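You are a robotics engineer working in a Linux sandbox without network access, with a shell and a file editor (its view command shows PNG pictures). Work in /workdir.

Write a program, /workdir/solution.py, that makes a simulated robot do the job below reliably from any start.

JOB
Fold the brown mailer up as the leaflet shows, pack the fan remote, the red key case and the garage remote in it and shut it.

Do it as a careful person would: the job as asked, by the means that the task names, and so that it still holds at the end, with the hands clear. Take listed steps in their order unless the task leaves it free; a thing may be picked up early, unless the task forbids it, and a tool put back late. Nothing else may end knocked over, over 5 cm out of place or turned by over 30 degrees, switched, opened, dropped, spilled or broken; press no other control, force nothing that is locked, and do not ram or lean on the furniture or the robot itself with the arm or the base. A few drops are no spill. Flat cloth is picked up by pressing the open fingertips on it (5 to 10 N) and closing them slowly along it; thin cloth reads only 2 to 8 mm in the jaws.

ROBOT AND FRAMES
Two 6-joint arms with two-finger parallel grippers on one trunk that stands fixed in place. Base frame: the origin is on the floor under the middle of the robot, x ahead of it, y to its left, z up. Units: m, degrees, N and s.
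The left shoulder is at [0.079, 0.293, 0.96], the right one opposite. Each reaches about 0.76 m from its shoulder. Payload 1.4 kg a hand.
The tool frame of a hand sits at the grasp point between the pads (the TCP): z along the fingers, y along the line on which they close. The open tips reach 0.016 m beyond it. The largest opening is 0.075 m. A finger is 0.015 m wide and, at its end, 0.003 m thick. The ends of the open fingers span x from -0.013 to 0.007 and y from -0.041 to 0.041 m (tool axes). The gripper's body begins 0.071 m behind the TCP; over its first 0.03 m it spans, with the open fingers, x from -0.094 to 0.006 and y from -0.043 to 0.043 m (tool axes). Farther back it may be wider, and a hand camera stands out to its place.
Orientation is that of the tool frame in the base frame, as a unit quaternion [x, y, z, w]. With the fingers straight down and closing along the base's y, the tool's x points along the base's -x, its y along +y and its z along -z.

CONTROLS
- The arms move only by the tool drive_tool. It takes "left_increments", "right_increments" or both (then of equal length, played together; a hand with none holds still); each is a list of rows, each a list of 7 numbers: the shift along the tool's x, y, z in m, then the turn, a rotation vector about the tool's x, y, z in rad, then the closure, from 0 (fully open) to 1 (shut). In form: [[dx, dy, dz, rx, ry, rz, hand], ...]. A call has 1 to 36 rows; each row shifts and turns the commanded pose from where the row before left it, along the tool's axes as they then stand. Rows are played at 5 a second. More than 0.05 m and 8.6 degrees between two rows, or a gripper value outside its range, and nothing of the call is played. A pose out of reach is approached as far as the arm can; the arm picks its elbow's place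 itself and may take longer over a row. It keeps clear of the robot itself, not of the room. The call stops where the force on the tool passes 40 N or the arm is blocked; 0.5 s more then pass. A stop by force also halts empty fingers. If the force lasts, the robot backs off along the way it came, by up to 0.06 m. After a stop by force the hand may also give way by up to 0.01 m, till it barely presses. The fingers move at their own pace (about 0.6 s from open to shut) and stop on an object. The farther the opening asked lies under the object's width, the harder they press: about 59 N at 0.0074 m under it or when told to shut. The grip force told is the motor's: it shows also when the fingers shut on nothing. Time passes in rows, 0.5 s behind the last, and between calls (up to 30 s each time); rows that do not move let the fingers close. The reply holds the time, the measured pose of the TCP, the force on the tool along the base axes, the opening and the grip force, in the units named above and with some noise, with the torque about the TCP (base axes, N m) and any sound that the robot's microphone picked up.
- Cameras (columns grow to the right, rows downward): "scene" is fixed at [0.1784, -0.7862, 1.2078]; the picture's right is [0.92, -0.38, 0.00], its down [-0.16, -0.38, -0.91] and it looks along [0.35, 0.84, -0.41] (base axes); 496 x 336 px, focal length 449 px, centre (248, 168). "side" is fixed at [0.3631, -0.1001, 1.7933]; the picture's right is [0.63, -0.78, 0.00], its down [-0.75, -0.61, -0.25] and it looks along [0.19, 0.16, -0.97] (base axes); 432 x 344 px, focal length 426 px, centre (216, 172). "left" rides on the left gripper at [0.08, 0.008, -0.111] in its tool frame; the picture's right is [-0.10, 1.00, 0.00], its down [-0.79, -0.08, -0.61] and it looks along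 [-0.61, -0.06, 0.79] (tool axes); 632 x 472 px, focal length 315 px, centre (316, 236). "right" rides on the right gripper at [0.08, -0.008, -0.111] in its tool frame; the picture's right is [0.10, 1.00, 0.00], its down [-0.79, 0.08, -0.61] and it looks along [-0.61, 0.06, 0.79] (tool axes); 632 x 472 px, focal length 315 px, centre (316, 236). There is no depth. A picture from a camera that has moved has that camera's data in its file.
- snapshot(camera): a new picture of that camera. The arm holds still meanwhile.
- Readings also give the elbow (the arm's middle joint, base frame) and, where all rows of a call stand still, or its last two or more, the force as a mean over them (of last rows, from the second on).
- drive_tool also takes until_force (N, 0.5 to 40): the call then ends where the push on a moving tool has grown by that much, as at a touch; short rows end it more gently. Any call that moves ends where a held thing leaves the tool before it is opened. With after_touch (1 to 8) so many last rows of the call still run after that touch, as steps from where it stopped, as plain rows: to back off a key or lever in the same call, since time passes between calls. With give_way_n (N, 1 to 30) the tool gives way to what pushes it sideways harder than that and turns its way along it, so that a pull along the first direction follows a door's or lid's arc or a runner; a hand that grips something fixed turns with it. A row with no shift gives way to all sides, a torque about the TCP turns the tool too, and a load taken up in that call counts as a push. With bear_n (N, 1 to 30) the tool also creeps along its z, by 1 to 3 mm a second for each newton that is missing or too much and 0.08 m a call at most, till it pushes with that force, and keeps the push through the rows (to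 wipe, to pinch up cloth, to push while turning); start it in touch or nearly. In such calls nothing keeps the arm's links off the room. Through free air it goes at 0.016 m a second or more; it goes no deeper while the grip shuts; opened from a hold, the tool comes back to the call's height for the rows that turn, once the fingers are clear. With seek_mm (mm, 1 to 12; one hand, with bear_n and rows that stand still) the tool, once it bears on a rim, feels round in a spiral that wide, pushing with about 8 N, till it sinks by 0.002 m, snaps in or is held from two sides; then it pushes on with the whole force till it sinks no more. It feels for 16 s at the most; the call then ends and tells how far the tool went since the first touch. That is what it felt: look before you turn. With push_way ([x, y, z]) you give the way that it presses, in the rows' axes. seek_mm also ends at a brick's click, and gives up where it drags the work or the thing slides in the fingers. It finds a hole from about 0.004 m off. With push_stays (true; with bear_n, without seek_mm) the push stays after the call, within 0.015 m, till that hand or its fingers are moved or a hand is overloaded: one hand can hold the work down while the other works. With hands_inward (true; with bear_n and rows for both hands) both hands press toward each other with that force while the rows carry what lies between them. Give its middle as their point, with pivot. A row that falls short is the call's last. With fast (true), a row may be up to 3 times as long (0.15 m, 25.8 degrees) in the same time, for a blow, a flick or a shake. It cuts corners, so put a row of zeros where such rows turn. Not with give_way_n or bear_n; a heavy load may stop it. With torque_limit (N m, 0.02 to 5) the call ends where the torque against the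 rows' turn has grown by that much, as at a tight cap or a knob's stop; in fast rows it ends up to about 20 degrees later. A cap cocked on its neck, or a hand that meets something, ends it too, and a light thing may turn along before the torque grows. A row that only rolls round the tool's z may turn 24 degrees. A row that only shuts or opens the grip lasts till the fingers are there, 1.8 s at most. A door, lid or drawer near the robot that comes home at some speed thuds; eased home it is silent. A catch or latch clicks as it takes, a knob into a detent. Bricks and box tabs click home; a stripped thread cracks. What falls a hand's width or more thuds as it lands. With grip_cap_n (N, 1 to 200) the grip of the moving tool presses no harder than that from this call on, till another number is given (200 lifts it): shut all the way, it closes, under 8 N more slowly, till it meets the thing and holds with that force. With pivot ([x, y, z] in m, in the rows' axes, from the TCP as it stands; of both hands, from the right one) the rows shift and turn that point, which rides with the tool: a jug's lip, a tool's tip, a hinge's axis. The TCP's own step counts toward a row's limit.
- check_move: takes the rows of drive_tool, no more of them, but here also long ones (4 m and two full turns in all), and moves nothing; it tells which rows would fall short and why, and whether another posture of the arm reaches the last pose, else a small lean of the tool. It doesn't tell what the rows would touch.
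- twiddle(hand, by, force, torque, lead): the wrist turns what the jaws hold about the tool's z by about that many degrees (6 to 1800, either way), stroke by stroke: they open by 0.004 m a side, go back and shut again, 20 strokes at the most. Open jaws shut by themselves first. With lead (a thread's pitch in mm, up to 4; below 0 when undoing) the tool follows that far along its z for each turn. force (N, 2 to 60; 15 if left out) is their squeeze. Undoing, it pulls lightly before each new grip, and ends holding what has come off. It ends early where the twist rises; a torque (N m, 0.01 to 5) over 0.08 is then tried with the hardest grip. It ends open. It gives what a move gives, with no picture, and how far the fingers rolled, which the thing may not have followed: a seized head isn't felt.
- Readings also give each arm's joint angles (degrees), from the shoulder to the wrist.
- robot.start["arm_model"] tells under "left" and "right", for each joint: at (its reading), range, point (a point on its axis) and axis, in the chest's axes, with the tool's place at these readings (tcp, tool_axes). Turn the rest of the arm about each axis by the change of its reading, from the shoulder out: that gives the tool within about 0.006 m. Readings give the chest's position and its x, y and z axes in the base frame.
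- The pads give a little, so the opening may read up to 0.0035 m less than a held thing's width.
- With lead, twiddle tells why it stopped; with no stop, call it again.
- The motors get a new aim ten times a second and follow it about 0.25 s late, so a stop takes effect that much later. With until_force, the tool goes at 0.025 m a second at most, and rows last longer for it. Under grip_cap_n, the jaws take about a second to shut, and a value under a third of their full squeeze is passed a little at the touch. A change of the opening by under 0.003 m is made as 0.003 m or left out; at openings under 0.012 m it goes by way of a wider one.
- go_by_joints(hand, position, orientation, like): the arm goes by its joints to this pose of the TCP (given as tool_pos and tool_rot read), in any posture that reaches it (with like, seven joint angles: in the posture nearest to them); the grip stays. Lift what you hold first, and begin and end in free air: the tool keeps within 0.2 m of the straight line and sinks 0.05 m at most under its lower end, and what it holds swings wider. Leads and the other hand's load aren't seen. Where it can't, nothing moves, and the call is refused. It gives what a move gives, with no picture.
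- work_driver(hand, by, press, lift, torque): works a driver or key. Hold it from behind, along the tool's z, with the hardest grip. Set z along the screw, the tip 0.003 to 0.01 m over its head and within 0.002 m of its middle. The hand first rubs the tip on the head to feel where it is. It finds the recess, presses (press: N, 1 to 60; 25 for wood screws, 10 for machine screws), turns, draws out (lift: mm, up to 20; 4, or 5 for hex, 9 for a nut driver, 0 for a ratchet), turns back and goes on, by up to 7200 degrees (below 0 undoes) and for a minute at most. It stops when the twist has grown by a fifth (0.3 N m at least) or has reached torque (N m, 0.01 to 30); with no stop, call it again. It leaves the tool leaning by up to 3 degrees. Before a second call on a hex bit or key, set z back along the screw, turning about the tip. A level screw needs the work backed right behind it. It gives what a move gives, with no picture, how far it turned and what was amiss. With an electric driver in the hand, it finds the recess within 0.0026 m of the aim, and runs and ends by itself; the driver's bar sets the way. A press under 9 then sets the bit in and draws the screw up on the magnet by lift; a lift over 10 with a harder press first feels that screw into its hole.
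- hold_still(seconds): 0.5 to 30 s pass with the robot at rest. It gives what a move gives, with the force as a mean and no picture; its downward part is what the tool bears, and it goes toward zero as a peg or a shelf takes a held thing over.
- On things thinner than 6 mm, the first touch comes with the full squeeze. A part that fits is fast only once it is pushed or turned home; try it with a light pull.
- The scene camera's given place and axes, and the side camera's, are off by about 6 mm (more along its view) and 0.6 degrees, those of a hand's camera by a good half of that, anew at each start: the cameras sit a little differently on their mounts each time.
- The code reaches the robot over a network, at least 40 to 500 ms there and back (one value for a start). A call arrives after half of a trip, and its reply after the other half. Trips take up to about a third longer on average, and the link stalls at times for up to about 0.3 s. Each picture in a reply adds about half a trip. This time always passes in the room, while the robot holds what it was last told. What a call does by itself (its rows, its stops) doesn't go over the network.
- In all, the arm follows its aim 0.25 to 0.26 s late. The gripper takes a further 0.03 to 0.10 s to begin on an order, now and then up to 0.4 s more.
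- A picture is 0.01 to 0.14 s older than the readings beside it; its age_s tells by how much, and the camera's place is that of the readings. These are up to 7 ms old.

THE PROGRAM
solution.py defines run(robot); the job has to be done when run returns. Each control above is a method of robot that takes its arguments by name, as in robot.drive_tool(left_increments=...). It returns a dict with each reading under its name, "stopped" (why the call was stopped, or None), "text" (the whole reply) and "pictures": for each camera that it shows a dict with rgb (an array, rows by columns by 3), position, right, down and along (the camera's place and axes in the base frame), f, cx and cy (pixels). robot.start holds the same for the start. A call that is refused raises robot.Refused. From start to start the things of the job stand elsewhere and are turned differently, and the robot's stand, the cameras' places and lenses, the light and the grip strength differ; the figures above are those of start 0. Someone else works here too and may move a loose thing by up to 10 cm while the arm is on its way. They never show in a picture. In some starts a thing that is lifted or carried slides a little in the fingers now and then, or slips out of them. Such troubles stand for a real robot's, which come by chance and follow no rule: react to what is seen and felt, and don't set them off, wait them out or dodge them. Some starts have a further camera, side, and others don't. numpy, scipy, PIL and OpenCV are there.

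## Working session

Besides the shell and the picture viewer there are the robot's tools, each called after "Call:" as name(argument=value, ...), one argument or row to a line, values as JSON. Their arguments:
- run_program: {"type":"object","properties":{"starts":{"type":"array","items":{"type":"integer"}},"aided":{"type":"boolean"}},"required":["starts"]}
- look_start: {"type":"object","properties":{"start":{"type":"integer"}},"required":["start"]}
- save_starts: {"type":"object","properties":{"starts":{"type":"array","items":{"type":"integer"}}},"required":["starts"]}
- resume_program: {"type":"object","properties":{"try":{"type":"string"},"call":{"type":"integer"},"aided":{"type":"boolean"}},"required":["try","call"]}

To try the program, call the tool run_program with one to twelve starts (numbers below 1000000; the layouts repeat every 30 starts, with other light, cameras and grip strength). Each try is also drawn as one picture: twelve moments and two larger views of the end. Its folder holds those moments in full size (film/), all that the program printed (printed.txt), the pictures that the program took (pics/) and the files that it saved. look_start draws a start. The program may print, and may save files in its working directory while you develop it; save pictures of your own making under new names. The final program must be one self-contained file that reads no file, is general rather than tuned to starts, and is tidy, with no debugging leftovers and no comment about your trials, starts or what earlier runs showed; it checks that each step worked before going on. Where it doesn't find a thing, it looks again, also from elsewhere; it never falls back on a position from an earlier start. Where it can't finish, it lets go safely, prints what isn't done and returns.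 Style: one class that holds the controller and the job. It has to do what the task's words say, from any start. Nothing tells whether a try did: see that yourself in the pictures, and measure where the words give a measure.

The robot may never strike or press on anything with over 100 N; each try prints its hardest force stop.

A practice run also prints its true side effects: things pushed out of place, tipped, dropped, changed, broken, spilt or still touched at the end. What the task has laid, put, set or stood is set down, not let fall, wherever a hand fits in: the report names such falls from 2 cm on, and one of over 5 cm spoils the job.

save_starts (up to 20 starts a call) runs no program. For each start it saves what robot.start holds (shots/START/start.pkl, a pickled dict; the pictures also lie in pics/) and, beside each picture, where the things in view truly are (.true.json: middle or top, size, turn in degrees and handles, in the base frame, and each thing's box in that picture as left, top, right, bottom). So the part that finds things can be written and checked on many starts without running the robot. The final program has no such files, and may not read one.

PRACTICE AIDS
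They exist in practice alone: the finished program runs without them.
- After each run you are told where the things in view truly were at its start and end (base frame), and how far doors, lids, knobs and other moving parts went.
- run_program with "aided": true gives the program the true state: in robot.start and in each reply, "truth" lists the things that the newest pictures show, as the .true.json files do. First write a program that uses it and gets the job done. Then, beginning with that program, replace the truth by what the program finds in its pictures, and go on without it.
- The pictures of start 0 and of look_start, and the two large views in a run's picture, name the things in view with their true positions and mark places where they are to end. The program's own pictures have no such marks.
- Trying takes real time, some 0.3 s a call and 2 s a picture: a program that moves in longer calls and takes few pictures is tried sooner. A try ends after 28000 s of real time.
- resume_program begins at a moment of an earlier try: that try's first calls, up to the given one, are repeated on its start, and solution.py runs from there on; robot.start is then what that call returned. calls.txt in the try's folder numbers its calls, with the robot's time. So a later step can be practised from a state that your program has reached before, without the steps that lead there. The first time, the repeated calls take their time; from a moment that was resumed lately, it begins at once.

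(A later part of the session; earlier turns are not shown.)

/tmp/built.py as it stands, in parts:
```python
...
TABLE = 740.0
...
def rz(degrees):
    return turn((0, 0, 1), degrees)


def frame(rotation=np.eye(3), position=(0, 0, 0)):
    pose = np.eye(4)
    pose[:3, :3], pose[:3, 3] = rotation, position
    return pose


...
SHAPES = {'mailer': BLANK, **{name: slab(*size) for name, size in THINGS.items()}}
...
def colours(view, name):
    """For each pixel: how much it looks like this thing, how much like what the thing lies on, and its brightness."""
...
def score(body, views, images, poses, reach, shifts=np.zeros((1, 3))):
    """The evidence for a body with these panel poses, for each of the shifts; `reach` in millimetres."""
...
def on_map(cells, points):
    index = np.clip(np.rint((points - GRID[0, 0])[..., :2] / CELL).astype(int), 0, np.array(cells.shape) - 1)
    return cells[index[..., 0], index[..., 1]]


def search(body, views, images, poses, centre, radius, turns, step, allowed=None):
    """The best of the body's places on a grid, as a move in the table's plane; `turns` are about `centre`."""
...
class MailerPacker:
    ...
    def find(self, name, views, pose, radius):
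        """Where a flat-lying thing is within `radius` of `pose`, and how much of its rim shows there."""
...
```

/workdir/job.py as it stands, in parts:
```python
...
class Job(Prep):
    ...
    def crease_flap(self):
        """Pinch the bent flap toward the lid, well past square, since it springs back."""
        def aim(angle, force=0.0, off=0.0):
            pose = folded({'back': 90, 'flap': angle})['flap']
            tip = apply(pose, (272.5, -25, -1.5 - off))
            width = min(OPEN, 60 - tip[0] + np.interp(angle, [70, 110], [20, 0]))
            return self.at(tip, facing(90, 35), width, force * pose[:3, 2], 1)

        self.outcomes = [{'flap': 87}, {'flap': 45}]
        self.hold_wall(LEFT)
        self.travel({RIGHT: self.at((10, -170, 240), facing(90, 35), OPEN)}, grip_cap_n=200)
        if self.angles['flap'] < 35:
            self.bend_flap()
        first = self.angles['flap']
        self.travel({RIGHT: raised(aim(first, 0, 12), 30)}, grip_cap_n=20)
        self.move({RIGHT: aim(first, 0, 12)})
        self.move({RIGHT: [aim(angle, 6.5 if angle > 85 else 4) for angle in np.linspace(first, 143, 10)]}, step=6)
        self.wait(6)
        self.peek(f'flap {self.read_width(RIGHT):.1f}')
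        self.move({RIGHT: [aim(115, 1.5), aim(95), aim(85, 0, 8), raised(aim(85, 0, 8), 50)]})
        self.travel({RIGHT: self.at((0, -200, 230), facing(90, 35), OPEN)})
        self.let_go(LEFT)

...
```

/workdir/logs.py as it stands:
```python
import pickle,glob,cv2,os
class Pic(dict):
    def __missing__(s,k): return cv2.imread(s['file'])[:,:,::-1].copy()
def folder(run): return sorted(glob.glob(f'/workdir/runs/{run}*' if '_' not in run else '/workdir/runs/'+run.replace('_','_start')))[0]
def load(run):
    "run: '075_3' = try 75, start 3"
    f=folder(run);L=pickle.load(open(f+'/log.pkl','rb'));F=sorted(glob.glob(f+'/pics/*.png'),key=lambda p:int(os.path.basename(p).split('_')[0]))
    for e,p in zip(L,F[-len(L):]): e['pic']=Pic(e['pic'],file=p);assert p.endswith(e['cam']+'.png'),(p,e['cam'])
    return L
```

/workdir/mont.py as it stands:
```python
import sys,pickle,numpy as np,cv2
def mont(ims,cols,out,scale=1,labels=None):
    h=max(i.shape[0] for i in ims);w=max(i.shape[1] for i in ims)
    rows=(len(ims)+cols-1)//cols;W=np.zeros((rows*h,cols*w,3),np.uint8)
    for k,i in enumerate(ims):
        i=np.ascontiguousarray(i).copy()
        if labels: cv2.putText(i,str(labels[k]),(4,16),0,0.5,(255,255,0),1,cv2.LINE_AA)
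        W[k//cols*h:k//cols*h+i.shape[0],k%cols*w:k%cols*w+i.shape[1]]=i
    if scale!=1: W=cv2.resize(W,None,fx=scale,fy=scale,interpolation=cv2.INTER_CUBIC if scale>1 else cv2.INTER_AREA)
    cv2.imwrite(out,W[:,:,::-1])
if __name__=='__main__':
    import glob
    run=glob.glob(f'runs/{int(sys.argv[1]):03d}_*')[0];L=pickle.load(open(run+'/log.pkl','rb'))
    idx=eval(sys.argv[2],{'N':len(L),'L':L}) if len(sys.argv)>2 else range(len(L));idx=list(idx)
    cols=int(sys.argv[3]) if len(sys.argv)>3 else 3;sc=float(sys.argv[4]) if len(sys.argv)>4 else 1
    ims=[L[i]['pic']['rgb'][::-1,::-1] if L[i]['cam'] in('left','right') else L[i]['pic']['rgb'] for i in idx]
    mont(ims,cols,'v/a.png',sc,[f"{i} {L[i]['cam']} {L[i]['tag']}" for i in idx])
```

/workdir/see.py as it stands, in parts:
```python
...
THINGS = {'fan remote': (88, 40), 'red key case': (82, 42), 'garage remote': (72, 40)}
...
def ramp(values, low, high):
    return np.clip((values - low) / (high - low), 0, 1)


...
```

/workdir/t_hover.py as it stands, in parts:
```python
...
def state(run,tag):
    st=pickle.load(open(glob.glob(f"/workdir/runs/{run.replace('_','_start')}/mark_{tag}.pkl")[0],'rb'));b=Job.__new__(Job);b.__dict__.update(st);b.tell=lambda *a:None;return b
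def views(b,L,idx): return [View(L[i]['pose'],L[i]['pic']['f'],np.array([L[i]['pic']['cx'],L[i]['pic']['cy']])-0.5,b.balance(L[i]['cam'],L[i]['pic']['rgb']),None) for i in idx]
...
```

```bash
cd /workdir && cat see.py
```

```text
from core import *

# A picture with its camera's pose; `tint` holds log red/green and blue/green over the table's, and log brightness.
View = namedtuple('View', 'pose f centre tint joints')
# Flat panels of one thickness: a millimetre map of which lies where, and points along their rims.
Shape = namedtuple('Shape', 'thickness labels panel points normals')
# The rim points that a camera sees: where, the picture's direction across them, and whether a panel lies beyond.
Contour = namedtuple('Contour', 'panel points across backed')


def label_at(labels, points):
    cells = np.clip(points[..., :2] + 300.5, 0, 599).astype(int)
    return labels[cells[..., 0], cells[..., 1]]


def shape(outlines, thickness, spacing):
    labels, rim = np.full((600, 600), -1, np.int8), []
    for index, outline in enumerate(outlines):
        corners = np.array(outline, float)
        cv2.fillPoly(labels, [np.rint(corners[:, ::-1] + 300).astype(np.int32)], index)
        sense = np.sign(cv2.contourArea(corners.astype(np.float32), True))
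        for a, b in zip(corners, np.roll(corners, -1, 0)):
            length = np.linalg.norm(b - a)
            count = int(length / spacing + 0.4)
            normal = sense * (b - a)[::-1] * (1, -1) / max(length, 1e-9)
            rim += [(index, *(a + (b - a) * (i + 0.5) / count), thickness / 2, *normal, 0) for i in range(count)]
    rim = np.array(rim)
    rim = rim[label_at(labels, rim[:, 1:4] + 1.5 * rim[:, 4:]) <= rim[:, 0]]
    return Shape(thickness, labels, rim[:, 0].astype(int), rim[:, 1:4], rim[:, 4:])


def slab(length, width, corner=6.0):
    """The shape of a thing to be packed, a little under its size, since its edges are rounded."""
    x, y = length / 2 - 1, width / 2 - 1
    quarter = [(x, y - corner), (x - corner, y)]
    half = quarter + [(-a, b) for a, b in quarter[::-1]]
    return shape([half + [(a, -b) for a, b in half[::-1]]], 14.0, 5.0)


BLANK = shape([panel[3] for panel in PANELS.values()], CARD, 8.0)
SAGGING = ('front', 'back', ('outer', LEFT), ('outer', RIGHT))
# The things to pack, in their order: length and width.
THINGS = {'fan remote': (88, 40), 'red key case': (82, 42), 'garage remote': (72, 40)}
# The table's map: its cells' size and places.
CELL = 5
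GRID = np.dstack([*np.meshgrid(np.arange(100, 900, CELL), np.arange(-600, 600, CELL), indexing='ij'),
                  np.full((160, 240), TABLE)])
# Millimetre maps at the height of a packed thing's top: as far as a hand's camera sees, and clear of the walls' shade.
INSIDE = np.dstack([*np.meshgrid(np.arange(-38, 58), np.arange(-86, 87), indexing='ij'), np.full((96, 173), 18)])
FLOOR = INSIDE[:-14, 14:-14]
# Grids on which the mailer is searched for: radius, turns, step.
NEARBY, ANYWHERE = (120, range(-36, 37, 6), 12), (280, range(0, 360, 8), 16)
SHAPES = {'mailer': BLANK, **{name: slab(*size) for name, size in THINGS.items()}}


def ramp(values, low, high):
    return np.clip((values - low) / (high - low), 0, 1)


def colours(view, name):
    """For each pixel: how much it looks like this thing, how much like what the thing lies on, and its brightness."""
    red, blue, light = np.moveaxis(view.tint, 2, 0)
    warmth, purple = ramp(2.53 * red - 1.62 * blue, 0.2, 0.8), 0.54 * red + 0.84 * blue
    foreign, dark = ramp(purple, 0.04, 0.12), ramp(light, -0.7, -1.2)
    if name == 'mailer':
        own = warmth * ramp(red, 0.8, 0.6) * ramp(purple, 0.2, 0.1)
        ground = (1 - warmth) * (1 - foreign) * (1 - dark)
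    elif name == 'red key case':
        own, ground = ramp(purple, 0.08, 0.22) * ramp(red, 0.2, 0.35), ramp(purple, 0.16, 0.06) * (1 - dark)
    else:
        if name == 'fan remote':
            foreign = ramp(purple + 0.15 * np.maximum(light, 0), 0.04, 0.11)
            own = foreign * ramp(light, -0.6, -0.2)
        else:
            own = np.maximum(dark, foreign * ramp(light, 0.1, -0.2))
        own, ground = own * ramp(red, 0.4, 0.25), (1 - foreign) * (1 - dark)
    return np.dstack([own, ground, light]).astype(np.float32)


def project(view, points):
    return view.centre + view.f * points[..., :2] / np.maximum(points[..., 2:], 1)


def pixels(image, places):
    return cv2.remap(image, places.astype(np.float32), None, cv2.INTER_LINEAR)


def card_hued(red, blue):
    """Whether a colour is the card's, in the warm light inside the mailer."""
    return (2.53 * red - 1.62 * blue > 0.8) & (red < 0.75)


def contents(view, box):
    """The square millimetres of the mailer's floor on which something lies."""
    red, blue, light = np.moveaxis(pixels(view.tint, project(view, apply(inverse(view.pose) @ box, FLOOR))), 2, 0)
    return cv2.blur((card_hued(red, blue) & (light > -2.1)).astype(np.float32), (9, 9)) < 0.45


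def resting_place(view, box, name, lane):
    """The middle of the top of a thing that lies lengthwise in the mailer, about `lane` across it."""
    places = project(view, apply(inverse(view.pose) @ box, INSIDE))
    red, blue, _ = np.moveaxis(pixels(view.tint, places), 2, 0)
    foreign = np.max([pixels(colours(view, other), places)[..., 0] for other in THINGS] + [~card_hued(red, blue)], 0)
    match = cv2.blur(foreign - 0.5, THINGS[name][::-1], borderType=cv2.BORDER_CONSTANT)
    possible = (np.abs(INSIDE[..., 0] - 2) < 62 - THINGS[name][0] / 2) & (np.abs(INSIDE[..., 1] - lane) < 15)
    return INSIDE[possible][match[possible].argmax()]


def placed(poses, panel, points):
    return np.einsum('nij,nj->ni', poses[panel, :3, :3], points) + poses[panel, :3, 3]


def nearest_panel(body, poses, rays):
    """Which panel each of a camera's rays meets first, or -1."""
    eyes = -np.einsum('pji,pj->pi', poses[:, :3, :3], poses[:, :3, 3])
    ways = rays @ poses[:, :3, :3]
    depth = (body.thickness / 2 - eyes[:, 2:]) / (ways[..., 2] + 1e-9)
    labels = label_at(body.labels, eyes[:, None] + depth[..., None] * ways)
    hit = (labels == np.arange(len(poses))[:, None]) & (depth > 0)
    return np.where(hit.any(0), np.where(hit, depth, np.inf).argmin(0), -1)


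def contour(body, poses):
    """The rim of a body whose panels have these poses in a camera's frame."""
    points, axes = placed(poses, body.panel, body.points), poses[body.panel, :3, :3]
    outward = np.einsum('nij,nj->ni', axes, body.normals)
    across = np.cross(points, np.cross(axes[:, :, 2], outward))
    across *= np.sign(np.sum(across * outward, 1))[:, None] / (np.linalg.norm(across, axis=1)[:, None] + 1e-9)
    inside, outside = np.split(nearest_panel(body, poses, np.r_[points - 2 * across, points + 2 * across]), 2)
    seen = (inside == body.panel) & (outside != body.panel) & (points[:, 2] > 60)
    bent = np.sum(axes[:, :, 2] * poses[outside, :3, 2], 1) < 0.97
    lift = np.sum((points - poses[outside, :3, 3]) * poses[outside, :3, 2], 1) - body.thickness / 2
    seen &= (outside < 0) | bent | (np.abs(lift) > 6)
    rim = body.points + np.outer(np.sign(np.sum(across * axes[:, :, 2], 1)), (0, 0, body.thickness / 2))
    across = across[seen, :2]
    return Contour(body.panel[seen], rim[seen], across / np.linalg.norm(across, axis=1)[:, None], outside[seen] >= 0)


def evidence(image, rim, places, reach):
    """How much the picture looks like the rim at these places, judged `reach` pixels to either side of them."""
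    step = reach[:, None] * rim.across
    (own, ground, light), (beyond, ground_beyond, light_beyond) = (
        np.moveaxis(pixels(image, places + sign * step), 2, 0) for sign in (-1, 1))
    shade = beyond * np.tanh(np.abs(light - light_beyond) / 0.25)
    edge = np.where(rim.backed, 0.9 * shade - 0.2 * beyond - 0.5 * ground_beyond,
                    0.5 + 0.5 * ground_beyond + 0.6 * shade - beyond)
    return own * edge - ground


def score(body, views, images, poses, reach, shifts=np.zeros((1, 3))):
    """The evidence for a body with these panel poses, for each of the shifts; `reach` in millimetres."""
    total = np.zeros(len(shifts))
    for view, image in zip(views, images):
        local = inverse(view.pose) @ poses
        rim = contour(body, local)
        if len(rim.panel):
            points = placed(local, rim.panel, rim.points)
            places = project(view, points + (shifts @ view.pose[:3, :3])[:, None])
            total += evidence(image, rim, places, np.maximum(1.3, reach * view.f / points[:, 2])).sum(1)
    return total


def on_map(cells, points):
    index = np.clip(np.rint((points - GRID[0, 0])[..., :2] / CELL).astype(int), 0, np.array(cells.shape) - 1)
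    return cells[index[..., 0], index[..., 1]]


def search(body, views, images, poses, centre, radius, turns, step, allowed=None):
    """The best of the body's places on a grid, as a move in the table's plane; `turns` are about `centre`."""
    line = step * np.arange(-(radius // step), radius // step + 1)
    shifts = np.array([(x, y, 0) for x in line for y in line])
    if allowed is not None:
        shifts = shifts[on_map(allowed, centre + shifts) | ~shifts.any(1)]
    moves = [frame(position=centre) @ frame(rz(angle)) @ frame(position=-centre) for angle in turns]
    scores = np.array([score(body, views, images, move @ poses, 0.8 * step, shifts) for move in moves])
    best = np.unravel_index(scores.argmax(), scores.shape)
    return frame(position=shifts[best[1]]) @ moves[best[0]], scores[best]


def fit(body, views, images, model, spread, reaches, start=None):
    """Draw a body's rims onto the pictures' edges.

    `model` gives, for deviations of the given spread, the panels' poses in each camera's frame.
    Returns the deviations, their covariance, and how much of the rim was found less what speaks against it.
    """
    x = np.zeros(len(spread)) if start is None else start
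    for reach in reaches:
        poses, nudged = model(x), [model(x + 0.01 * unit) for unit in np.eye(len(x))]
        normal, gradient, found = np.diag(1 / np.square(spread)), -x / np.square(spread), 0.0
        for index, (view, image) in enumerate(zip(views, images)):
            rim = contour(body, poses[index])
            if not len(rim.panel):
                continue
            points = placed(poses[index], rim.panel, rim.points)
            places, scale = project(view, points), view.f / points[:, 2]
            offsets = np.linspace(-1, 1, 21)[:, None] * np.maximum(3, reach * scale)
            probes = places + offsets[..., None] * rim.across
            strength = evidence(image, rim, probes, np.maximum(1.3, 0.2 * reach * scale))
            weights = np.maximum(strength - 0.15, 0) ** 2 * np.hanning(23)[1:-1, None]
            miss = (weights * offsets).sum(0) / (weights.sum(0) + 1e-9) / scale
            trust = np.sqrt(weights.max(0)) / (1 + (3 * miss / reach) ** 2) / 4
            shifted = np.array([project(view, placed(other[index], rim.panel, rim.points)) for other in nudged])
            slopes = np.sum((shifted - places) * rim.across, 2) / (0.01 * scale)
            normal, gradient = normal + (slopes * trust) @ slopes.T, gradient + (slopes * trust) @ miss
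            found += max(0, strength[8:13].max(0).sum())
        x = x + np.linalg.solve(normal, gradient)
    return x, np.linalg.inv(normal), found


def nudge(x):
    """A move by three lengths and a rotation vector in degrees."""
    return frame(spin(np.radians(x[3:6])), x[:3])


def slide(x):
    """A move in the table's plane: x, y and a turn."""
    return frame(rz(x[2]), (x[0], x[1], 0))


def heading_of(pose):
    return np.degrees(np.arctan2(pose[1, 0], pose[0, 0]))


def camera_pose(picture):
    axes = np.c_[picture['right'], picture['down'], picture['along']]
    return frame(Rotation.from_matrix(axes).as_matrix(), 1000 * np.array(picture['position']))


def panel_poses(box, angles):
    return box @ np.array(list(folded(angles).values()))


def sweep_for_mailer(views, images, box, angles, grid):
    """The mailer's best pose on a grid round `box`."""
    return search(BLANK, views, images, panel_poses(box, angles), box[:3, 3], *grid)[0] @ box


def offset_between(a, b):
    """How far b lies from a on the table, and by what angle it is turned."""
    return np.linalg.norm(b[:2, 3] - a[:2, 3]), heading_of(inverse(a) @ b)


class Eyes(Core):
    def __init__(self, robot):
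        super().__init__(robot)
        cameras = robot.start['pictures']
        self.fixed = [camera for camera in cameras if camera not in HAND.values()]
        self.holder = {side: inverse(self.read_pose(side)) @ camera_pose(cameras[HAND[side]]) for side in SIDES}
        self.lens = {camera: np.eye(4) for camera in cameras}
        self.casts = {}
        self.things = {}
        self.locked = set()

    # ---- seeing ---------------------------------------------------------------------------------

    def balance(self, camera, rgb):
        """A picture's tint, balanced on the table and the card as this camera has shown them so far."""
        logs = np.log(cv2.GaussianBlur(rgb.astype(np.float32), (0, 0), 0.7) + 8)
        tint = np.dstack([logs[..., 0] - logs[..., 1], logs[..., 2] - logs[..., 1], logs.mean(2)])
        lit = tint[tint[..., 2] > np.log(80)][::3]
        counts = cv2.GaussianBlur(np.histogram2d(*lit[:, :2].T, bins=120, range=[(-0.6, 0.6)] * 2)[0], (0, 0), 2)
        self.casts[camera] = self.casts.get(camera, 0) + np.sqrt(counts[:-28, 18:] * counts[28:, :-18])
        cast = np.array(np.unravel_index(self.casts[camera].argmax(), self.casts[camera].shape)) / 100 - (0.595, 0.415)
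        table = lit[np.linalg.norm(lit[:, :2] - cast, axis=1) < 0.05, 2]
        return (tint - (*cast, np.median(table) if len(table) > 200 else np.log(170))).astype(np.float32)

    def view(self, camera, picture=None):
        """A new picture, or the given one, with its camera's corrected pose."""
        picture = picture or self.robot.snapshot(camera=camera)['pictures'][camera]
        pose, joints = camera_pose(picture), None
        for side in SIDES:
            if camera == HAND[side]:
                joints = self.solve(side, pose @ inverse(self.holder[side]), self.read_joints(side))[0]
                pose = self.true_pose(side, joints) @ self.holder[side]
        return View(pose @ self.lens[camera], picture['f'], np.array([picture['cx'], picture['cy']]) - 0.5,
                    self.balance(camera, picture['rgb']), joints)

    def views_of(self, point):
        """New pictures from the fixed cameras and from each hand that looks toward the point."""
        seen = {side: apply(inverse(self.true_pose(side) @ self.holder[side]), point) for side in SIDES}
        hands = [HAND[side] for side, (x, y, z) in seen.items() if 120 < z < 600 and abs(x) < z and abs(y) < 0.75 * z]
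        return [self.view(camera) for camera in self.fixed + hands]

    def find(self, name, views, pose, radius):
        """Where a flat-lying thing is within `radius` of `pose`, and how much of its rim shows there."""
        body, images = SHAPES[name], [colours(view, name) for view in views]
        if name == 'mailer':
            panels = panel_poses(np.eye(4), {})
            rounds = [(radius, range(0, 360, 10), 20), (21, range(-6, 7, 2), 7)]
        else:
            panels = np.eye(4)[None]
            rounds = [(radius, range(0, 180, 20), 9, self.open_table), (12, range(-15, 16, 5), 4)]
        for grid in rounds:
            pose = search(body, views, images, pose @ panels, pose[:3, 3], *grid)[0] @ pose

        def model(x):
            return [inverse(view.pose) @ pose @ slide(x) @ panels for view in views]

        x, _, found = fit(body, views, images, model, [20, 20, 10], (12, 8, 6))
        return pose @ slide(x), found

    def follow(self, views, images, box, expected):
        """How well a mailer near this pose and these crease angles can explain the pictures; its pose; its angles."""
        prior = {**self.angles, **expected}
        spread = {name: 25.0 if expected.get(name, 90) != 90 else 6.0 if name in SAGGING else 3.0
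                  for name in prior if name not in self.locked}
        angles = dict(prior)

        def merit(name, angle, reach):
            poses = panel_poses(box, {**angles, name: angle})
            return score(BLANK, views, images, poses, reach)[0] - ((angle - prior[name]) / spread[name]) ** 2

        for reach, step, width in ((5, 6, 3.0), (3, 3, 1.5)):
            box = sweep_for_mailer(views, images, box, angles, (3 * reach, (-step / 2, 0, step / 2), reach))
            for name, sigma in spread.items():
                count = width * sigma // step
                options = np.clip(angles[name] + step * np.arange(-count, count + 1), -3, 135)
                angles[name] = options[np.argmax([merit(name, angle, reach) for angle in options])]

        def state(x):
            return box @ slide(x), {**prior, **{name: prior[name] + change for name, change in zip(spread, x[3:])}}

        def model(x):
            poses = panel_poses(*state(x))
            return [inverse(view.pose) @ poses for view in views]

        x = fit(BLANK, views, images, model, [10, 10, 4, *spread.values()], (8, 6, 5),
                np.r_[0, 0, 0, [angles[name] - prior[name] for name in spread]])[0]
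        return score(BLANK, views, images, panel_poses(*state(x)), 3)[0], *state(x)

    def look(self, *guesses, sweep=NEARBY):
        """Bring the mailer's pose and angles up to date; each guess names creases that may have changed much."""
        views, guesses = self.views_of(self.box[:3, 3] + 40 * UP), guesses or [{}]
        images = [colours(view, 'mailer') for view in views]
        best = max((self.follow(views, images, self.box, guess) for guess in guesses), key=lambda result: result[0])
        for guess in guesses:
            elsewhere = sweep_for_mailer(views, images, self.box, {**self.angles, **guess}, sweep)
            distance, angle = offset_between(best[1], elsewhere)
            if distance > 15 or abs(angle) > 7:
                other = self.follow(views, images, elsewhere, guess)
                best = other if other[0] > best[0] + 0.2 * abs(best[0]) + 10 else best
        distance, angle = offset_between(self.box, best[1])
        if distance > 8 or abs(angle) > 3:
            best = max((self.follow(views, images, best[1], guess) for guess in guesses), key=lambda result: result[0])
        _, self.box, self.angles = best
        return best[0]

    def confirm(self):
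        """Make sure that the mailer is still where the hands are heading."""
        box, angles = self.box, self.angles
        self.look()
        distance, angle = offset_between(box, self.box)
        self.angles = angles
        if distance > 7 or abs(angle) > 3:
            raise RuntimeError('the mailer was moved')
        self.box = box
```

```bash
cd /workdir && for s in 30 12 43 26 27; do echo "--- $s"; sed -n '/crease_flap/,$p' runs/114_start$s/trace.txt | sed 's/  */ /g; s/tilt 0//; s/| err.*//; s/other\[[^]]*\]//; s/ r\[[^]]*\]//; s/ \. / /' | grep -v "lid [1-4][0-9] push" | cut -c1-130 | head -24; done
```

```text
--- 30
== 28 crease_flap call 741 t 1203.8 real 1211
 WARN 755 UNREACH -4 ('right', array([ 15., 45., 38., 88., 51., -70.]))
 WARN 756 UNREACH -3 ('right', array([ 16., 46., 38., 88., 51., -70.]))
 763 [241] bent r tip[ 66 -40 183] e[-0 -0 1] F[-1 -1 2] w2.4 g25 : LID-10 TF86 d[1. 3.] -0 
 WARN 765 UNREACH -4 ('right', array([ 25., 52., 26., 88., 59., -59.]))
 769 [242] flap 24.0: LID-7 TF155 d[2. 3.] -0 
 778 [243] t1268 q407 [427. -15.] 4 *TF92 LW89 RW89 
== 29 shut_lid call 779 t 1272.1 real 1300
 785 [248] pinched r tip[ 43 -14 147] e[ -8 -8 -20] F[-1 1 3] w26.5 g1 : LID4 TF146 d[-0. 1.] -0 
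 STOP 789 stopped in row 6 (right hand): the held thing left the tool; the commanded pose is now the measured one
 794 [249] lid 58 push 4.4 w 29.2: LID51 TF148 d[-15. 3.] -0 
 796 [250] lid 66 push 4.1 w 29.2: LID66 TF148 d[-15. 3.] -0 
 797 lid 72 push 3.9 w 29.3
 798 lid 72 push 3.5 w 29.3
 802 [251] pressed r tip[-58 -9 66] e[-3 -4 -4] F[ 2 -0 14] w50.3 g0 : LID91 d[-22. 3.] -2 
 808 [252] t1312 q352 [404. -13.] 2 *LID72 *TF102(+23) LW89 RW89 
== 30 shut_lid call 809 t 1317.4 real 1348
 817 [258] pressed r tip[-59 -11 63] e[-5 -5 -6] F[ 1 -1 19] w50.9 g0 : LID91 TF92 d[ 1. -0.] -1 
 823 [259] t1340 q350 [404. -13.] 2 *LID76 *TF100(+30) LW89 RW89 
== 31 shut_lid call 824 t 1343.8 real 1370
 832 [265] pressed r tip[-62 -13 61] e[-7 -7 -8] F[ 0 -2 22] w50.9 g0 : LID91 TF91 d[1. 0.] -1 
 838 [266] t1366 q355 [404. -13.] 2 *LID72 *TF102(+24) LW89 RW89 
== 32 shut_lid call 839 t 1370.3 real 1393
 847 [272] pressed r tip[-61 -13 61] e[-7 -7 -8] F[-1 -1 21] w50.9 g0 : LID91 TF92 d[ 1. -0.] -0 
--- 12
== 29 crease_flap call 717 t 1476.2 real 1378
 739 [240] bent r tip[ 65 -41 184] e[-1 -1 2] F[-1 -1 4] w2.4 g24 : LID-10 TF86 d[-0. -0.] 0 
 745 [241] flap 23.7: TF154 d[-0. -0.] 0 
 754 [242] t1554 q376 [407. 2.] 2 *TF92 LW92 RW90 
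== 30 shut_lid call 755 t 1560.0 real 1494
 761 [247] pinched r tip[ 43 -14 153] e[ -9 -9 -13] F[-1 1 4] w27.4 g1 : LID4 TF138 d[-0. -1.] 0 
 767 [248] lid 58 push 3.6 w 28.5: LID59 TF144 d[-11. 1.] 1 
 769 [249] lid 66 push 3.4 w 28.5: LID67 TF144 d[-11. 1.] 1 
 770 lid 72 push 3.1 w 28.5
 771 lid 72 push 2.6 w 28.5
 775 [250] pressed r tip[-61 -9 65] e[-7 -4 -4] F[-1 -1 16] w50.2 g0 : LID91 d[-21. 1.] -3 
 781 [251] t1606 q342 [384. 3.] -1 *TF100(+28) LW92 RW90 ~LID77 
== 31 shut_lid call 782 t 1613.5 real 1564
 790 [257] pressed r tip[-60 -13 63] e[-6 -7 -6] F[-0 -0 18] w49.9 g0 : LID91 TF91 d[ 1. -1.] 0 
 796 [258] t1640 q293 [385. 3.] -1 *TF91(+40) LW92 RW90 ~LID91 
== end call 797 t 1645.7 real 1599
--- 43
== 32 crease_flap call 723 t 1365.0 real 1320
 WARN 736 UNREACH -5 ('right', array([ 16., 45., 38., 88., 50., -71.]))
 WARN 737 UNREACH -3 ('right', array([ 17., 46., 37., 88., 50., -70.]))
 745 [250] bent r tip[ 65 -39 184] e[-1 1 2] F[-2 -3 4] w2.4 g26 : LID-9 TF84 d[ 0. -1.] 1 
 751 [251] flap 25.0: LID-7 TF152 d[ 0. -1.] 1 
 760 [252] t1439 q373 [444. 4.] 3 *TF90 LW91 RW92 
== 33 shut_lid call 761 t 1444.2 real 1420
 767 [257] pinched r tip[ 42 -12 149] e[ -9 -6 -18] F[1 0 5] w25.7 g1 : LID4 TF145 d[ 0. -0.] 0 
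 773 [258] lid 58 push 3.3 w 28.6: LID59 TF140 d[-7. 0.] 0 
 775 [259] lid 66 push 3.0 w 28.6: LID69 TF140 d[-7. 0.] 0 
 776 lid 72 push 2.7 w 28.4
 777 lid 72 push 2.3 w 28.4
 781 [260] pressed r tip[-58 -8 65] e[-3 -3 -4] F[ 1 -1 14] w49.9 g0 : LID91 d[-15. 1.] -3 
 787 [261] t1487 q282 [428. 4.] 0 *TF91 LW91 RW92 ~LID92 
== end call 788 t 1493.7 real 1478
--- 26
== 24 crease_flap call 686 t 1236.8 real 1229
 708 [238] bent r tip[ 61 -42 185] e[-2 -2 3] F[-1 -2 3] w2.5 g27 : LID-9 TF86 d[2. 1.] 0 
 WARN 710 UNREACH -4 ('right', array([ 25., 52., 26., 88., 60., -60.]))
 714 [239] flap 23.8: LID-5 TF146 d[2. 1.] 0 
 723 [240] t1308 q329 [401. -37.] 1 *TF87 LW88 RW90 
== 25 shut_lid call 724 t 1312.5 real 1318
 730 [245] pinched r tip[ 41 -12 153] e[ -7 -7 -13] F[-1 -0 5] w25.5 g1 : LID7 TF136 d[1. 1.] -0 
 736 [246] lid 58 push 2.6 w 29.4: LID62 TF129 d[1. 0.] -0 
 738 [247] lid 66 push 2.2 w 29.4: LID71 TF128 d[1. 1.] -0 
 739 lid 72 push 1.8 w 29.4
 740 lid 72 push 1.3 w 29.4
 744 [248] pressed r tip[-57 -10 63] e[-3 -4 -6] F[ 1 0 14] w50.4 g0 : LID91 d[-4. 1.] -2 
 750 [249] t1354 q280 [395. -38.] -1 *LID91 *TF88(+50) RW89 
== end call 751 t 1359.5 real 1366
--- 27
== 30 crease_flap call 758 t 1355.3 real 1297
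 780 [247] bent r tip[ 64 -40 184] e[-2 -0 2] F[-2 -3 2] w2.4 g25 : LID-10 TF86 d[ 1. -2.] 1 
 786 [248] flap 26.3: LID-7 TF146 d[ 1. -2.] 1 
 795 [249] t1425 q372 [403. -18.] -1 *TF86 LW88 RW93 
== 31 shut_lid call 796 t 1429.7 real 1386
 802 [254] pinched r tip[ 42 -13 155] e[ -7 -8 -11] F[-1 0 4] w25.8 g0 : LID4 TF137 d[0. 0.] 0 
 STOP 806 stopped in row 6 (right hand): the held thing left the tool; the commanded pose is now the measured one
 811 [255] lid 58 push 2.9 w 28.0: LID63 TF132 d[-2. 0.] -1 
 813 [256] lid 66 push 2.4 w 29.0: LID72 TF131 d[0. 0.] -1 
 814 lid 72 push 2.1 w 29.0
 815 lid 72 push 1.6 w 28.8
 819 [257] pressed r tip[-56 -8 64] e[-2 -2 -5] F[ 1 0 12] w49.8 g0 : LID91 d[-5. 1.] -3 
 825 [258] t1475 q297 [398. -18.] -3 *LID91 *TF88(-6) LW89 RW93 
== end call 826 t 1480.2 real 1444
```

```bash
cd /workdir && cat > flapstat.py <<'E'
import glob,re,sys
for f in sorted(glob.glob('runs/*_start*/trace.txt')):
    n=int(f.split('/')[1].split('_')[0])
    if n<int(sys.argv[1]): continue
    out=[];step=None;mx=0
    for l in open(f):
        if l[:2]=='==':
            w=l.split();step=w[2];mx=0;continue
        if step in('crease_flap','shut_lid'):
            m=re.search(r'TF(-?[\d.]+)(\([+-]\d+\))?',l)
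            if ' q' in l and '?' not in l and m:
                lid=re.search(r'LID(-?[\d.]+)',l)
                out.append(f"{'c' if step=='crease_flap' else 'S'}[{mx:.0f}]{m.group(1)}{(m.group(2) or '') if step=='crease_flap' else ''}"+(f"/L{lid.group(1)}" if lid and step=='shut_lid' else ''))
            elif m and ' . ' in l: mx=max(mx,float(m.group(1)))
    if out: print(f.split('/')[1],' '.join(out))
E
python flapstat.py 90
```

```text
094_start15 c[146]87 c[151]91 S[114]91/L91
094_start9 c[142]84 c[143]86 S[105]88/L91
095_start0 c[146]86 S[104]104/L69
095_start13 c[139]82 c[150]90 c[149]90
097_start2 c[0]-1 c[0]-0 c[0]-1 c[0]-1
099_start0 c[141]83 S[105]88/L91
100_start10 c[143]84 S[106]88/L91
100_start11 c[140]83 S[108]103/L67 S[97]103/L67 S[98]103/L67 S[98]103/L67 S[98]104/L65 S[98]103/L66
100_start17 c[143]85 S[113]85/L50 S[92]78/L50
100_start18 c[140]83 S[105]104/L66 S[88]88/L91
100_start20 c[139]82 S[106]104/L67 S[98]98/L80 S[98]104/L66
100_start4 c[147]87 S[109]87/L49 S[93]79/L49
100_start6 c[138]82 S[106]88/L91
100_start7 c[143]85 S[108]88/L91
101_start16 c[150]89 S[120]90/L91
101_start19 c[138]81 S[114]88/L91
101_start21 c[142]84(-5) S[111]88/L91
101_start23 c[136]80 S[104]88/L91
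101_start24 c[142]84 S[120]88/L91
101_start25 c[139]81 S[109]88/L91
101_start26 c[149]88 S[120]89/L91
101_start28 c[138]81(-6) c[143]86 S[108]88/L91
101_start29 c[138]82 S[108]88/L91
101_start8 c[140]83 S[108]88/L91
103_start15 c[0]83 S[0]104/L66 S[0]102/L70 S[0]103/L67 S[0]102/L72 S[0]102/L71
103_start19 c[0]79 c[0]84 S[0]88/L93
103_start23 c[0]75 c[0]82 S[0]83/L39 S[0]59/L55 S[0]47/L55 S[0]63/L44 S[0]46/L55
103_start26 c[0]78 c[0]85 S[0]88/L92
103_start29 c[0]79 S[0]88/L92
103_start6 c[0]81(-64) c[0]81 S[0]88/L92
103_start9 c[0]85 S[0]88/L92
104_start23 S[104]88/L91
105_start23 S[130]88/L91
106_start0 c[142]84 S[129]88/L92
106_start15 c[132]78 c[145]84 S[128]88/L93
106_start23 c[138]80 S[120]88/L92
106_start26 c[98]58 c[125]74 c[138]82 S[0]83/L36 S[89]61/L54 S[78]51/L55 S[68]48/L55 S[66]46/L55
106_start27 c[135]80(-62) c[0]80 S[119]88/L92
106_start3 c[146]86 S[131]88/L92
108_start26 S[141]88/L91
109_start26 S[122]88/L91
110_start23 S[140]88/L91
114_start12 c[154]92 S[144]100/L77 S[91]91/L91
114_start26 c[146]87 S[136]88/L91
114_start27 c[146]86 S[137]88/L91
114_start30 c[155]92 S[148]102/L72 S[92]100/L76 S[91]102/L72 S[92]91/L92
114_start43 c[152]90 S[145]91/L92
```

```bash
cd /workdir && sed 's/  */ /g; s/tilt 0//; s/other\[[^]]*\]//; s/ r\[[^]]*\]//; s/ \. / /' runs/114_start31/trace.txt | grep -v "^== .*\(lift\|raise\|fold\|roll\|seat\)" | (head -22; echo ...; tail -32) | cut -c1-150; cat zoom.py | head -30
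```

```text
 34 misfit {1: np.float64(0.6073313589601299), -1: np.float64(0.4807158927980733)}
 38 seek fan remote [583.4 241.4] 119
 38 seek red key case [ 482.7 -344.4] 108
 38 seek garage remote [392.1 320.8] 63
 38 edge 230.0 far 740.0 best 399 handy 399
 38 box | err [0. 0.] 0.0
 38 fan remote | err [4.9 0.3] -2.4
 38 red key case | err [-2.6 -2.1] 0.1
 38 garage remote | err [ 4.5 18.6] 11.3
== 01 drag call 38 t 36.8 real 41
 48 [29] t55 q486 [391. -14.] -1 | err [0.8 0. ] 0.0
== 02 drag call 49 t 58.9 real 63
 59 [35] t71 q497 [403. -8.] -0 | err [ 1. -0.3] -0.3
 71 [41] pinch w 58.1 inside 0.9 -> 55.0: BW31 RBE16 d[-1. 0.] 0 tilt 1
 77 [42] t102 q280 [403. -5.] -1 *BW12 RBE4 | err [1.6 0.3] -0.5
 91 [48] t122 q403 [402. -6.] -1 RBE4 ~BW12 | err [1. 0.4] -0.5
 106 [54] pinch w 59.5 inside 4.4 -> 55.4: BW49 RBE15 d[-2. 1.] 0 tilt 1
 112 [55] t157 q273 [402. -4.] -1 *BW21 RBE4 | err [1.6 0.8] -0.6
 126 [61] t176 q419 [401. -5.] -1 RBE4 ~BW21 | err [ 1. -0.5] -0.6
 138 [66] back: BW113 RW8 d[ 1. -0.] 1 
 146 [67] t222 q412 [404. -5.] 0 RBE3 ~BW61 | err [ 1.2 -0.5] -0.7
 161 [73] pinch w 61.0 inside -2.3 -> 59.3: FW32 d[-1. 1.] 1 
...
"zoom.py 075_3 '[idx]' cols half_mm '[dx,dy,dz]' ; half 0 = whole pictures"
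import sys,cv2,numpy as np
from mont import mont
from logs import load
L=load(sys.argv[1]);idx=list(eval(sys.argv[2],{'N':len(L)}));cols=int(sys.argv[3]);half=float(sys.argv[4])/1000 if len(sys.argv)>4 else 0.15
off=np.array(eval(sys.argv[5]))/1000 if len(sys.argv)>5 else np.array([0,0,0.05]);ims=[]
for i in idx:
    p=L[i]['pic'];c=[t['centre'] for e in L[:i+1] for t in e['truth'] or [] if t['name']=='brown mailer']
    if half==0: im=cv2.resize(p['rgb'],(440,330),interpolation=cv2.INTER_AREA)
    else:
        X=np.array([*c[-1][:2],0.74])+off-np.array(p['position']);d=X@p['along'];u=np.array([X@p['right'],X@p['down']])/d*p['f']+[p['cx'],p['cy']];r=half/d*p['f']
        k=400/(2*r);im=cv2.warpAffine(p['rgb'],np.array([[k,0,200-k*u[0]],[0,k,165-k*u[1]]]),(400,330),flags=cv2.INTER_CUBIC)
    if L[i]['cam'] in('left','right'): im=im[::-1,::-1]
    ims.append((255*(im/255.)**0.7).astype(np.uint8))
mont(ims,cols,'v/a.png',1,[f"{i} {L[i]['cam']}" for i in idx])
```

```bash
cd /workdir && python - <<'E'
from ed import *
import inspect,ed
print(inspect.getsource(ed))
E
sed -i 's/aim(angle, 6.5 if angle > 85 else 4) for angle/aim(angle, 4) for angle/' job.py && grep -n "np.linspace(first, 143" job.py; sed 's/  */ /g; s/tilt 0//; s/other\[[^]]*\]//; s/ r\[[^]]*\]//; s/ \. / /' runs/114_start31/trace.txt | tail -32 | cut -c1-150
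```

```text
def sub(f,a,b):
    s=open('/workdir/'+f).read();assert s.count(a)==1,(f,a,s.count(a));open('/workdir/'+f,'w').write(s.replace(a,b))
def between(f,a,b,new):
    s=open('/workdir/'+f).read();i=s.index(a);j=s.index(b,i) if b else len(s);open('/workdir/'+f,'w').write(s[:i]+new+s[j:])

489:        self.move({RIGHT: [aim(angle, 4) for angle in np.linspace(first, 143, 10)]}, step=6)
== 20 pack fan remote call 487 t 854.3 real 837
 489 hover fan remote 37 2.5 0.1 | err [7.2 0.2] -0.7
 514 [180] t892 q321 [410. -2.] 1 | err [0.6 0.6] -0.7
 518 inbox fan remote 3611 .........................############ | err [10. 1.8] -0.3
 518 lies [-1 48 18]
== 21 pack red key case call 518 t 899.6 real 870
 520 hover red key case 40 2.6 -0.2 | err [-2.2 -4.7] -0.1
 546 [185] t938 q307 [411. -2.] 1 | err [0.8 0.5] -0.4
 550 inbox red key case 7440 ############.............############ | err [ 3.9 -0.3] -1.7
 550 lies [ 3 -46 18]
== 22 pack garage remote call 550 t 946.1 real 905
 552 hover garage remote 37 20.5 -12.4 | err [ 0.3 -1.5] -1.1
pack: the garage remote is not where it was
 559 [190] t959 q307 [411. -2.] 2 | err [0.8 0.3] -0.3
 563 inbox garage remote 7485 #############............############ | err [ 0.3 -1.5] -1.1
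 570 seek garage remote [388.7 304.2] 33
 574 seek garage remote [388.9 302.6] 43
 578 seek garage remote [389.2 302.9] 93
== 23 pack garage remote call 578 t 976.7 real 932
 580 hover garage remote 38 2.6 -0.7 | err [ 0.7 -1.8] -1.1
 STOP 591 stopped in row 6 (left hand): the held thing left the tool; the commanded pose is now the measured one
pack: a thing slipped out of the fingers
 601 [207] t1009 q304 [411. -2.] 2 | err [0.9 0.2] -0.3
 605 inbox garage remote 7478 #############............############ | err [-13.3 66. ] 28.9
 612 seek garage remote [ 945.1 -277.1] 2
 616 seek garage remote [ 748.1 -427.9] 4
 620 seek garage remote [ 337.7 -508.9] 15
Traceback (most recent call last):
 File "/workdir/prep.py", line 153, in seek
 raise RuntimeError(f'the {name} was not found')
RuntimeError: the garage remote was not found
== end call 620 t 1026.5 real 970
```

```bash
cd /workdir && python - <<'E'
from logs import load
L=load('114_31')
for i in range(188,len(L)): print(i,L[i]['cam'],L[i]['call'],[ (round(t['centre'][0]*1000),round(t['centre'][1]*1000),round(t['centre'][2]*1000),t.get('tilt')) for t in L[i]['truth'] or [] if t['name']=='garage remote'],end=' | ')
E
python zoom.py 114_31 '[194,195,212,213,215,216]' 3 0; cat t_hover.py | head -40
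```

```text
188 right 549 [(407, 297, 748, 0)] | 189 left 552 [(407, 297, 748, 0)] | 190 scene 557 [(407, 297, 748, 0)] | 191 left 558 [(407, 297, 748, 0)] | 192 right 559 [(407, 297, 748, 0)] | 193 right 562 [(407, 297, 748, 0)] | 194 scene 564 [(407, 297, 748, 0)] | 195 left 565 [(407, 297, 748, 0)] | 196 right 566 [(407, 297, 748, 0)] | 197 scene 568 [(407, 297, 748, 0)] | 198 right 569 [(407, 297, 748, 0)] | 199 left 570 [(407, 297, 748, 0)] | 200 scene 572 [(407, 297, 748, 0)] | 201 right 573 [(407, 297, 748, 0)] | 202 left 574 [(407, 297, 748, 0)] | 203 scene 576 [(407, 297, 748, 0)] | 204 right 577 [(407, 297, 748, 0)] | 205 left 578 [(407, 297, 748, 0)] | 206 left 580 [(407, 297, 748, 0)] | 207 scene 599 [(420, 229, 748, 0)] | 208 left 600 [(420, 229, 748, 0)] | 209 right 601 [(420, 229, 748, 0)] | 210 right 604 [(420, 229, 748, 0)] | 211 scene 606 [(420, 229, 748, 0)] | 212 left 607 [(420, 229, 748, 0)] | 213 right 608 [(420, 229, 748, 0)] | 214 scene 610 [(420, 229, 748, 0)] | 215 right 611 [(420, 229, 748, 0)] | 216 left 612 [(420, 229, 748, 0)] | 217 scene 614 [(420, 229, 748, 0)] | 218 right 615 [(420, 229, 748, 0)] | 219 left 616 [(420, 229, 748, 0)] | 220 scene 618 [(420, 229, 748, 0)] | 221 right 619 [(420, 229, 748, 0)] | 222 left 620 [(420, 229, 748, 0)] | import sys,pickle,glob
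from rig import *
from logs import load
def state(run,tag):
    st=pickle.load(open(glob.glob(f"/workdir/runs/{run.replace('_','_start')}/mark_{tag}.pkl")[0],'rb'));b=Job.__new__(Job);b.__dict__.update(st);b.tell=lambda *a:None;return b
def views(b,L,idx): return [View(L[i]['pose'],L[i]['pic']['f'],np.array([L[i]['pic']['cx'],L[i]['pic']['cy']])-0.5,b.balance(L[i]['cam'],L[i]['pic']['rgb']),None) for i in idx]
if __name__=='__main__':
    b=state('097_22','21');L=load('097_22');V=views(b,L,[215,216,217]);n='garage remote'
    for sel in ([0],[1],[2],[0,2],[0,1,2]):
        p,f=b.find(n,[V[i] for i in sel],b.things[n],120);print(sel,p[:2,3],heading_of(p).round(1),round(f))
```

View /workdir/v/a.png

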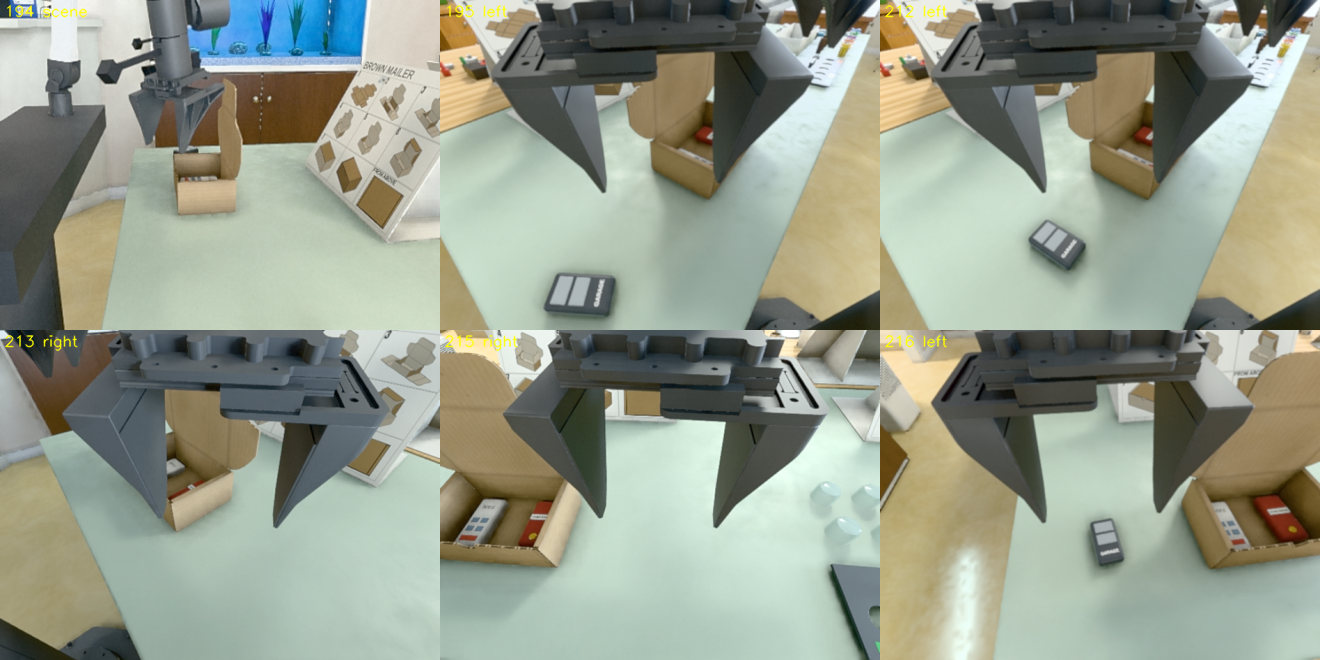

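```bash
cd /workdir && cat > t_occ.py <<'E'
from t_hover import *
b=state('114_31','end');L=load('114_31');n='garage remote'
T=b.gauge@frame(rz([t for t in L[212]['truth'] if t['name']==n][0]['yaw']+90),(420,229,TABLE));print(T[:2,3],on_map(b.open_table,T[:3,3]))
for i in range(211,223):
    V=views(b,L,[i]);print(i,L[i]['cam'],score(SHAPES[n],V,[colours(V[0],n)],T[None],7).round(1),end=' ')
    p,f=b.find(n,V,b.things[n],120);print(p[:2,3],round(f))
E
python t_occ.py; cat t_find.py | head -30
```

```text
[401.6 234.5] True
211 scene [-42.] [387.6 414.4] 11
212 left [35.6] [402.6 236.4] 28
213 right [-18.4] [340.6 349.6] 0
214 scene [-42.] [413.  409.8] 4
215 right [0.] [259.3 171.5] 0
216 left [33.9] [402.3 236.3] 30
217 scene [-41.9] [424.9 406.5] 1
218 right [0.] [259.3 171.5] 0
219 left [38.3] [403.3 232.4] 29
220 scene [-30.5] [370.2 181.9] 10
221 right [-5.8] [407.6 269.5] 0
222 left [34.2] [403.6 236.1] 30
import time,sys
from see import *
from colstat import load,ALL
from mont import mont
np.set_printoptions(precision=1,suppress=True,linewidth=190)
FLAT=np.array(list(folded({}).values()))
def locate(name,views,centre,radius):
    body=SHAPES[name];base=FLAT if name=='mailer' else np.eye(4)[None];ims=[colours(v,name) for v in views];pose=frame(position=centre)
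    if name=='mailer': plan=[(radius,np.arange(0,360,10),20),(20,np.arange(-6,7,2),7)]
    else: plan=[(radius,np.arange(0,180,20),10),(12,np.arange(-15,16,5),4)]
    for r,t,s in plan:
        m,sc=search(body,views,ims,pose@base,pose[:3,3],r,t,s);pose=m@pose
    x,C,found=fit(body,views,ims,lambda x:[inverse(v.pose)@pose@slide(x)@base for v in views],[20,20,10],(12,8,6))
    return pose@slide(x),found
if __name__=='__main__':
  for i in eval(sys.argv[1]):
    s,tr=load(i);e=Eyes();e.casts={};t0=time.time()
    views=[e.view(c,s['pictures'][c]) for c in sys.argv[2].split(',')]
    pose,found=locate('mailer',views,np.array([430,0,TABLE]),200);t=tr['brown mailer']
    out=f"{i} mailer {pose[:2,3]-1000*np.array(t['centre'][:2])} {(heading_of(pose)-t['yaw']-90+180)%360-180:.1f} f{found:.0f} "
    true=frame(rz(t['yaw']+90),[*1000*np.array(t['centre'][:2]),TABLE]);fixed=[]
    for v in views:
        im=[colours(v,'mailer')];m,_=search(BLANK,[v],im,true@FLAT,true[:3,3],30,np.arange(-4,5,2),6)
        x,C,f=fit(BLANK,[v],im,lambda x:[inverse(v.pose@nudge(x))@m@true@FLAT],[8,8,15,0.8,0.8,0.8],(12,8,6,6));fixed.append(v._replace(pose=inverse(m)@v.pose@nudge(x)));out+=f' {f:.0f}'
    for n in THINGS:
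        p,f=locate(n,fixed,np.array([480,0,TABLE]),520);t=tr.get(n)
        if t:
            d=p[:2,3]-1000*np.array(t['centre'][:2]);a=(heading_of(p)-t['yaw'])%180-90
            out+=f" | {n[:3]} {d} {a:.0f} f{f:.0f}"+(' BAD' if np.linalg.norm(d)>10 or abs(a)>10 else '')
    print(out,f'{time.time()-t0:.1f}s')
```

```bash
cd /workdir && ls runs/114_start31 | grep -v mark_ ; cat > t_seek.py <<'E'
import sys
from t_hover import *
from multiprocessing import Pool
def one(run):
    try: b=state(run,'01');L=load(run)
    except Exception as e: return f'{run} -'
    calls=b.calls;k=max(i for i,e in enumerate(L) if e['call']<=calls);n=len(b.lens)
    first=[i for i in range(k+1) if L[i]['cam']=='scene'][1];V=views(b,L,range(first,first+n));out=run
    truth={t['name']:t for e in L[:k+1] for t in e['truth'] or []}
    for sub in ([v for v,c in zip(V,b.lens) if c!='side'],V)[:1+(n>3)]:
        out+=' ||'
        for name in THINGS:
            t=truth[name];T=b.gauge@frame(rz(t['yaw']+90),[1000*t['centre'][0],1000*t['centre'][1],TABLE])
            p,f=b.find(name,sub,frame(position=(480,0,TABLE)),500);d=np.linalg.norm(p[:2,3]-T[:2,3])
            out+=f' {f:.0f}'+(f'(BAD{d:.0f})' if d>12 else '')
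    return out
if __name__=='__main__':
    runs=[f.split('/')[1].replace('start','') for p in sys.argv[1:] for f in sorted(glob.glob(f'runs/{p}_start*'))]
    with Pool(4) as P: print('\n'.join(P.map(one,runs)))
E
nproc; time python t_seek.py 100 101 103 106 114 > /tmp/seek_a.txt
python - <<'E'
from ed import *
sub('see.py',"""    if name == 'mailer':
        own = warmth * ramp(red, 0.8, 0.6) * ramp(purple, 0.2, 0.1)
        ground = (1 - warmth) * (1 - foreign) * (1 - dark)
    elif name""","""    card = warmth * ramp(red, 0.8, 0.6) * ramp(purple, 0.2, 0.1)
    if name == 'mailer':
        return np.dstack([card, (1 - warmth) * (1 - foreign) * (1 - dark), light]).astype(np.float32)
    if name""")
sub('see.py',"""    return np.dstack([own, ground, light]).astype(np.float32)""","""    # The card may hide a thing, so that it does not speak against it.
    return np.dstack([own, ground * (1 - card), light]).astype(np.float32)""")
E
python t_seek.py 100 101 103 106 114 > /tmp/seek_b.txt; paste /tmp/seek_a.txt <(cut -d' ' -f2- /tmp/seek_b.txt) | grep BAD; python t_occ.py
```

```text
calls.txt
film
film.png
log.pkl
pics
printed.txt
solution.py
trace.txt
2
101_23 || 14(BAD769) 29 58 || 35 65 100	|| 36 30 58 || 8(BAD412) 65 100
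101_24 || 106 77 1(BAD161) || 134 96 62	|| 106 75 13(BAD478) || 134 95 19(BAD104)
101_27 || 46(BAD119) 84 47 || 73 125 65	|| 56 81 46 || 76 120 65
103_0 || 103(BAD86) 82 35	|| 103(BAD86) 81 35
103_26 || 57 110(BAD82) 62	|| 57 107(BAD82) 62
103_29 || 52(BAD34) 78 61	|| 52(BAD34) 77 60
103_6 || 53 44(BAD86) 74	|| 53 43(BAD86) 74
103_9 || 57(BAD86) 72 60	|| 57(BAD86) 68 60
114_43 || 51(BAD13) 58 54	|| 51(BAD13) 56 54
[401.6 234.5] True
211 scene [0.] [387.6 414.6] 11
212 left [35.6] [402.6 236.4] 28
213 right [-18.4] [340.6 349.6] 0
214 scene [0.] [369.5 181.1] 6
215 right [0.] [456.3 187.5] 0
216 left [33.9] [402.3 236.3] 30
217 scene [0.] [369.7 184.6] 6
218 right [0.] [259.3 171.5] 0
219 left [38.3] [403.3 232.4] 29
220 scene [-6.3] [370.4 182.3] 12
221 right [13.9] [403.5 229. ] 14
222 left [34.2] [403.6 236.1] 30
real	0m51.470s
user	1m36.654s
sys	0m4.623s
```

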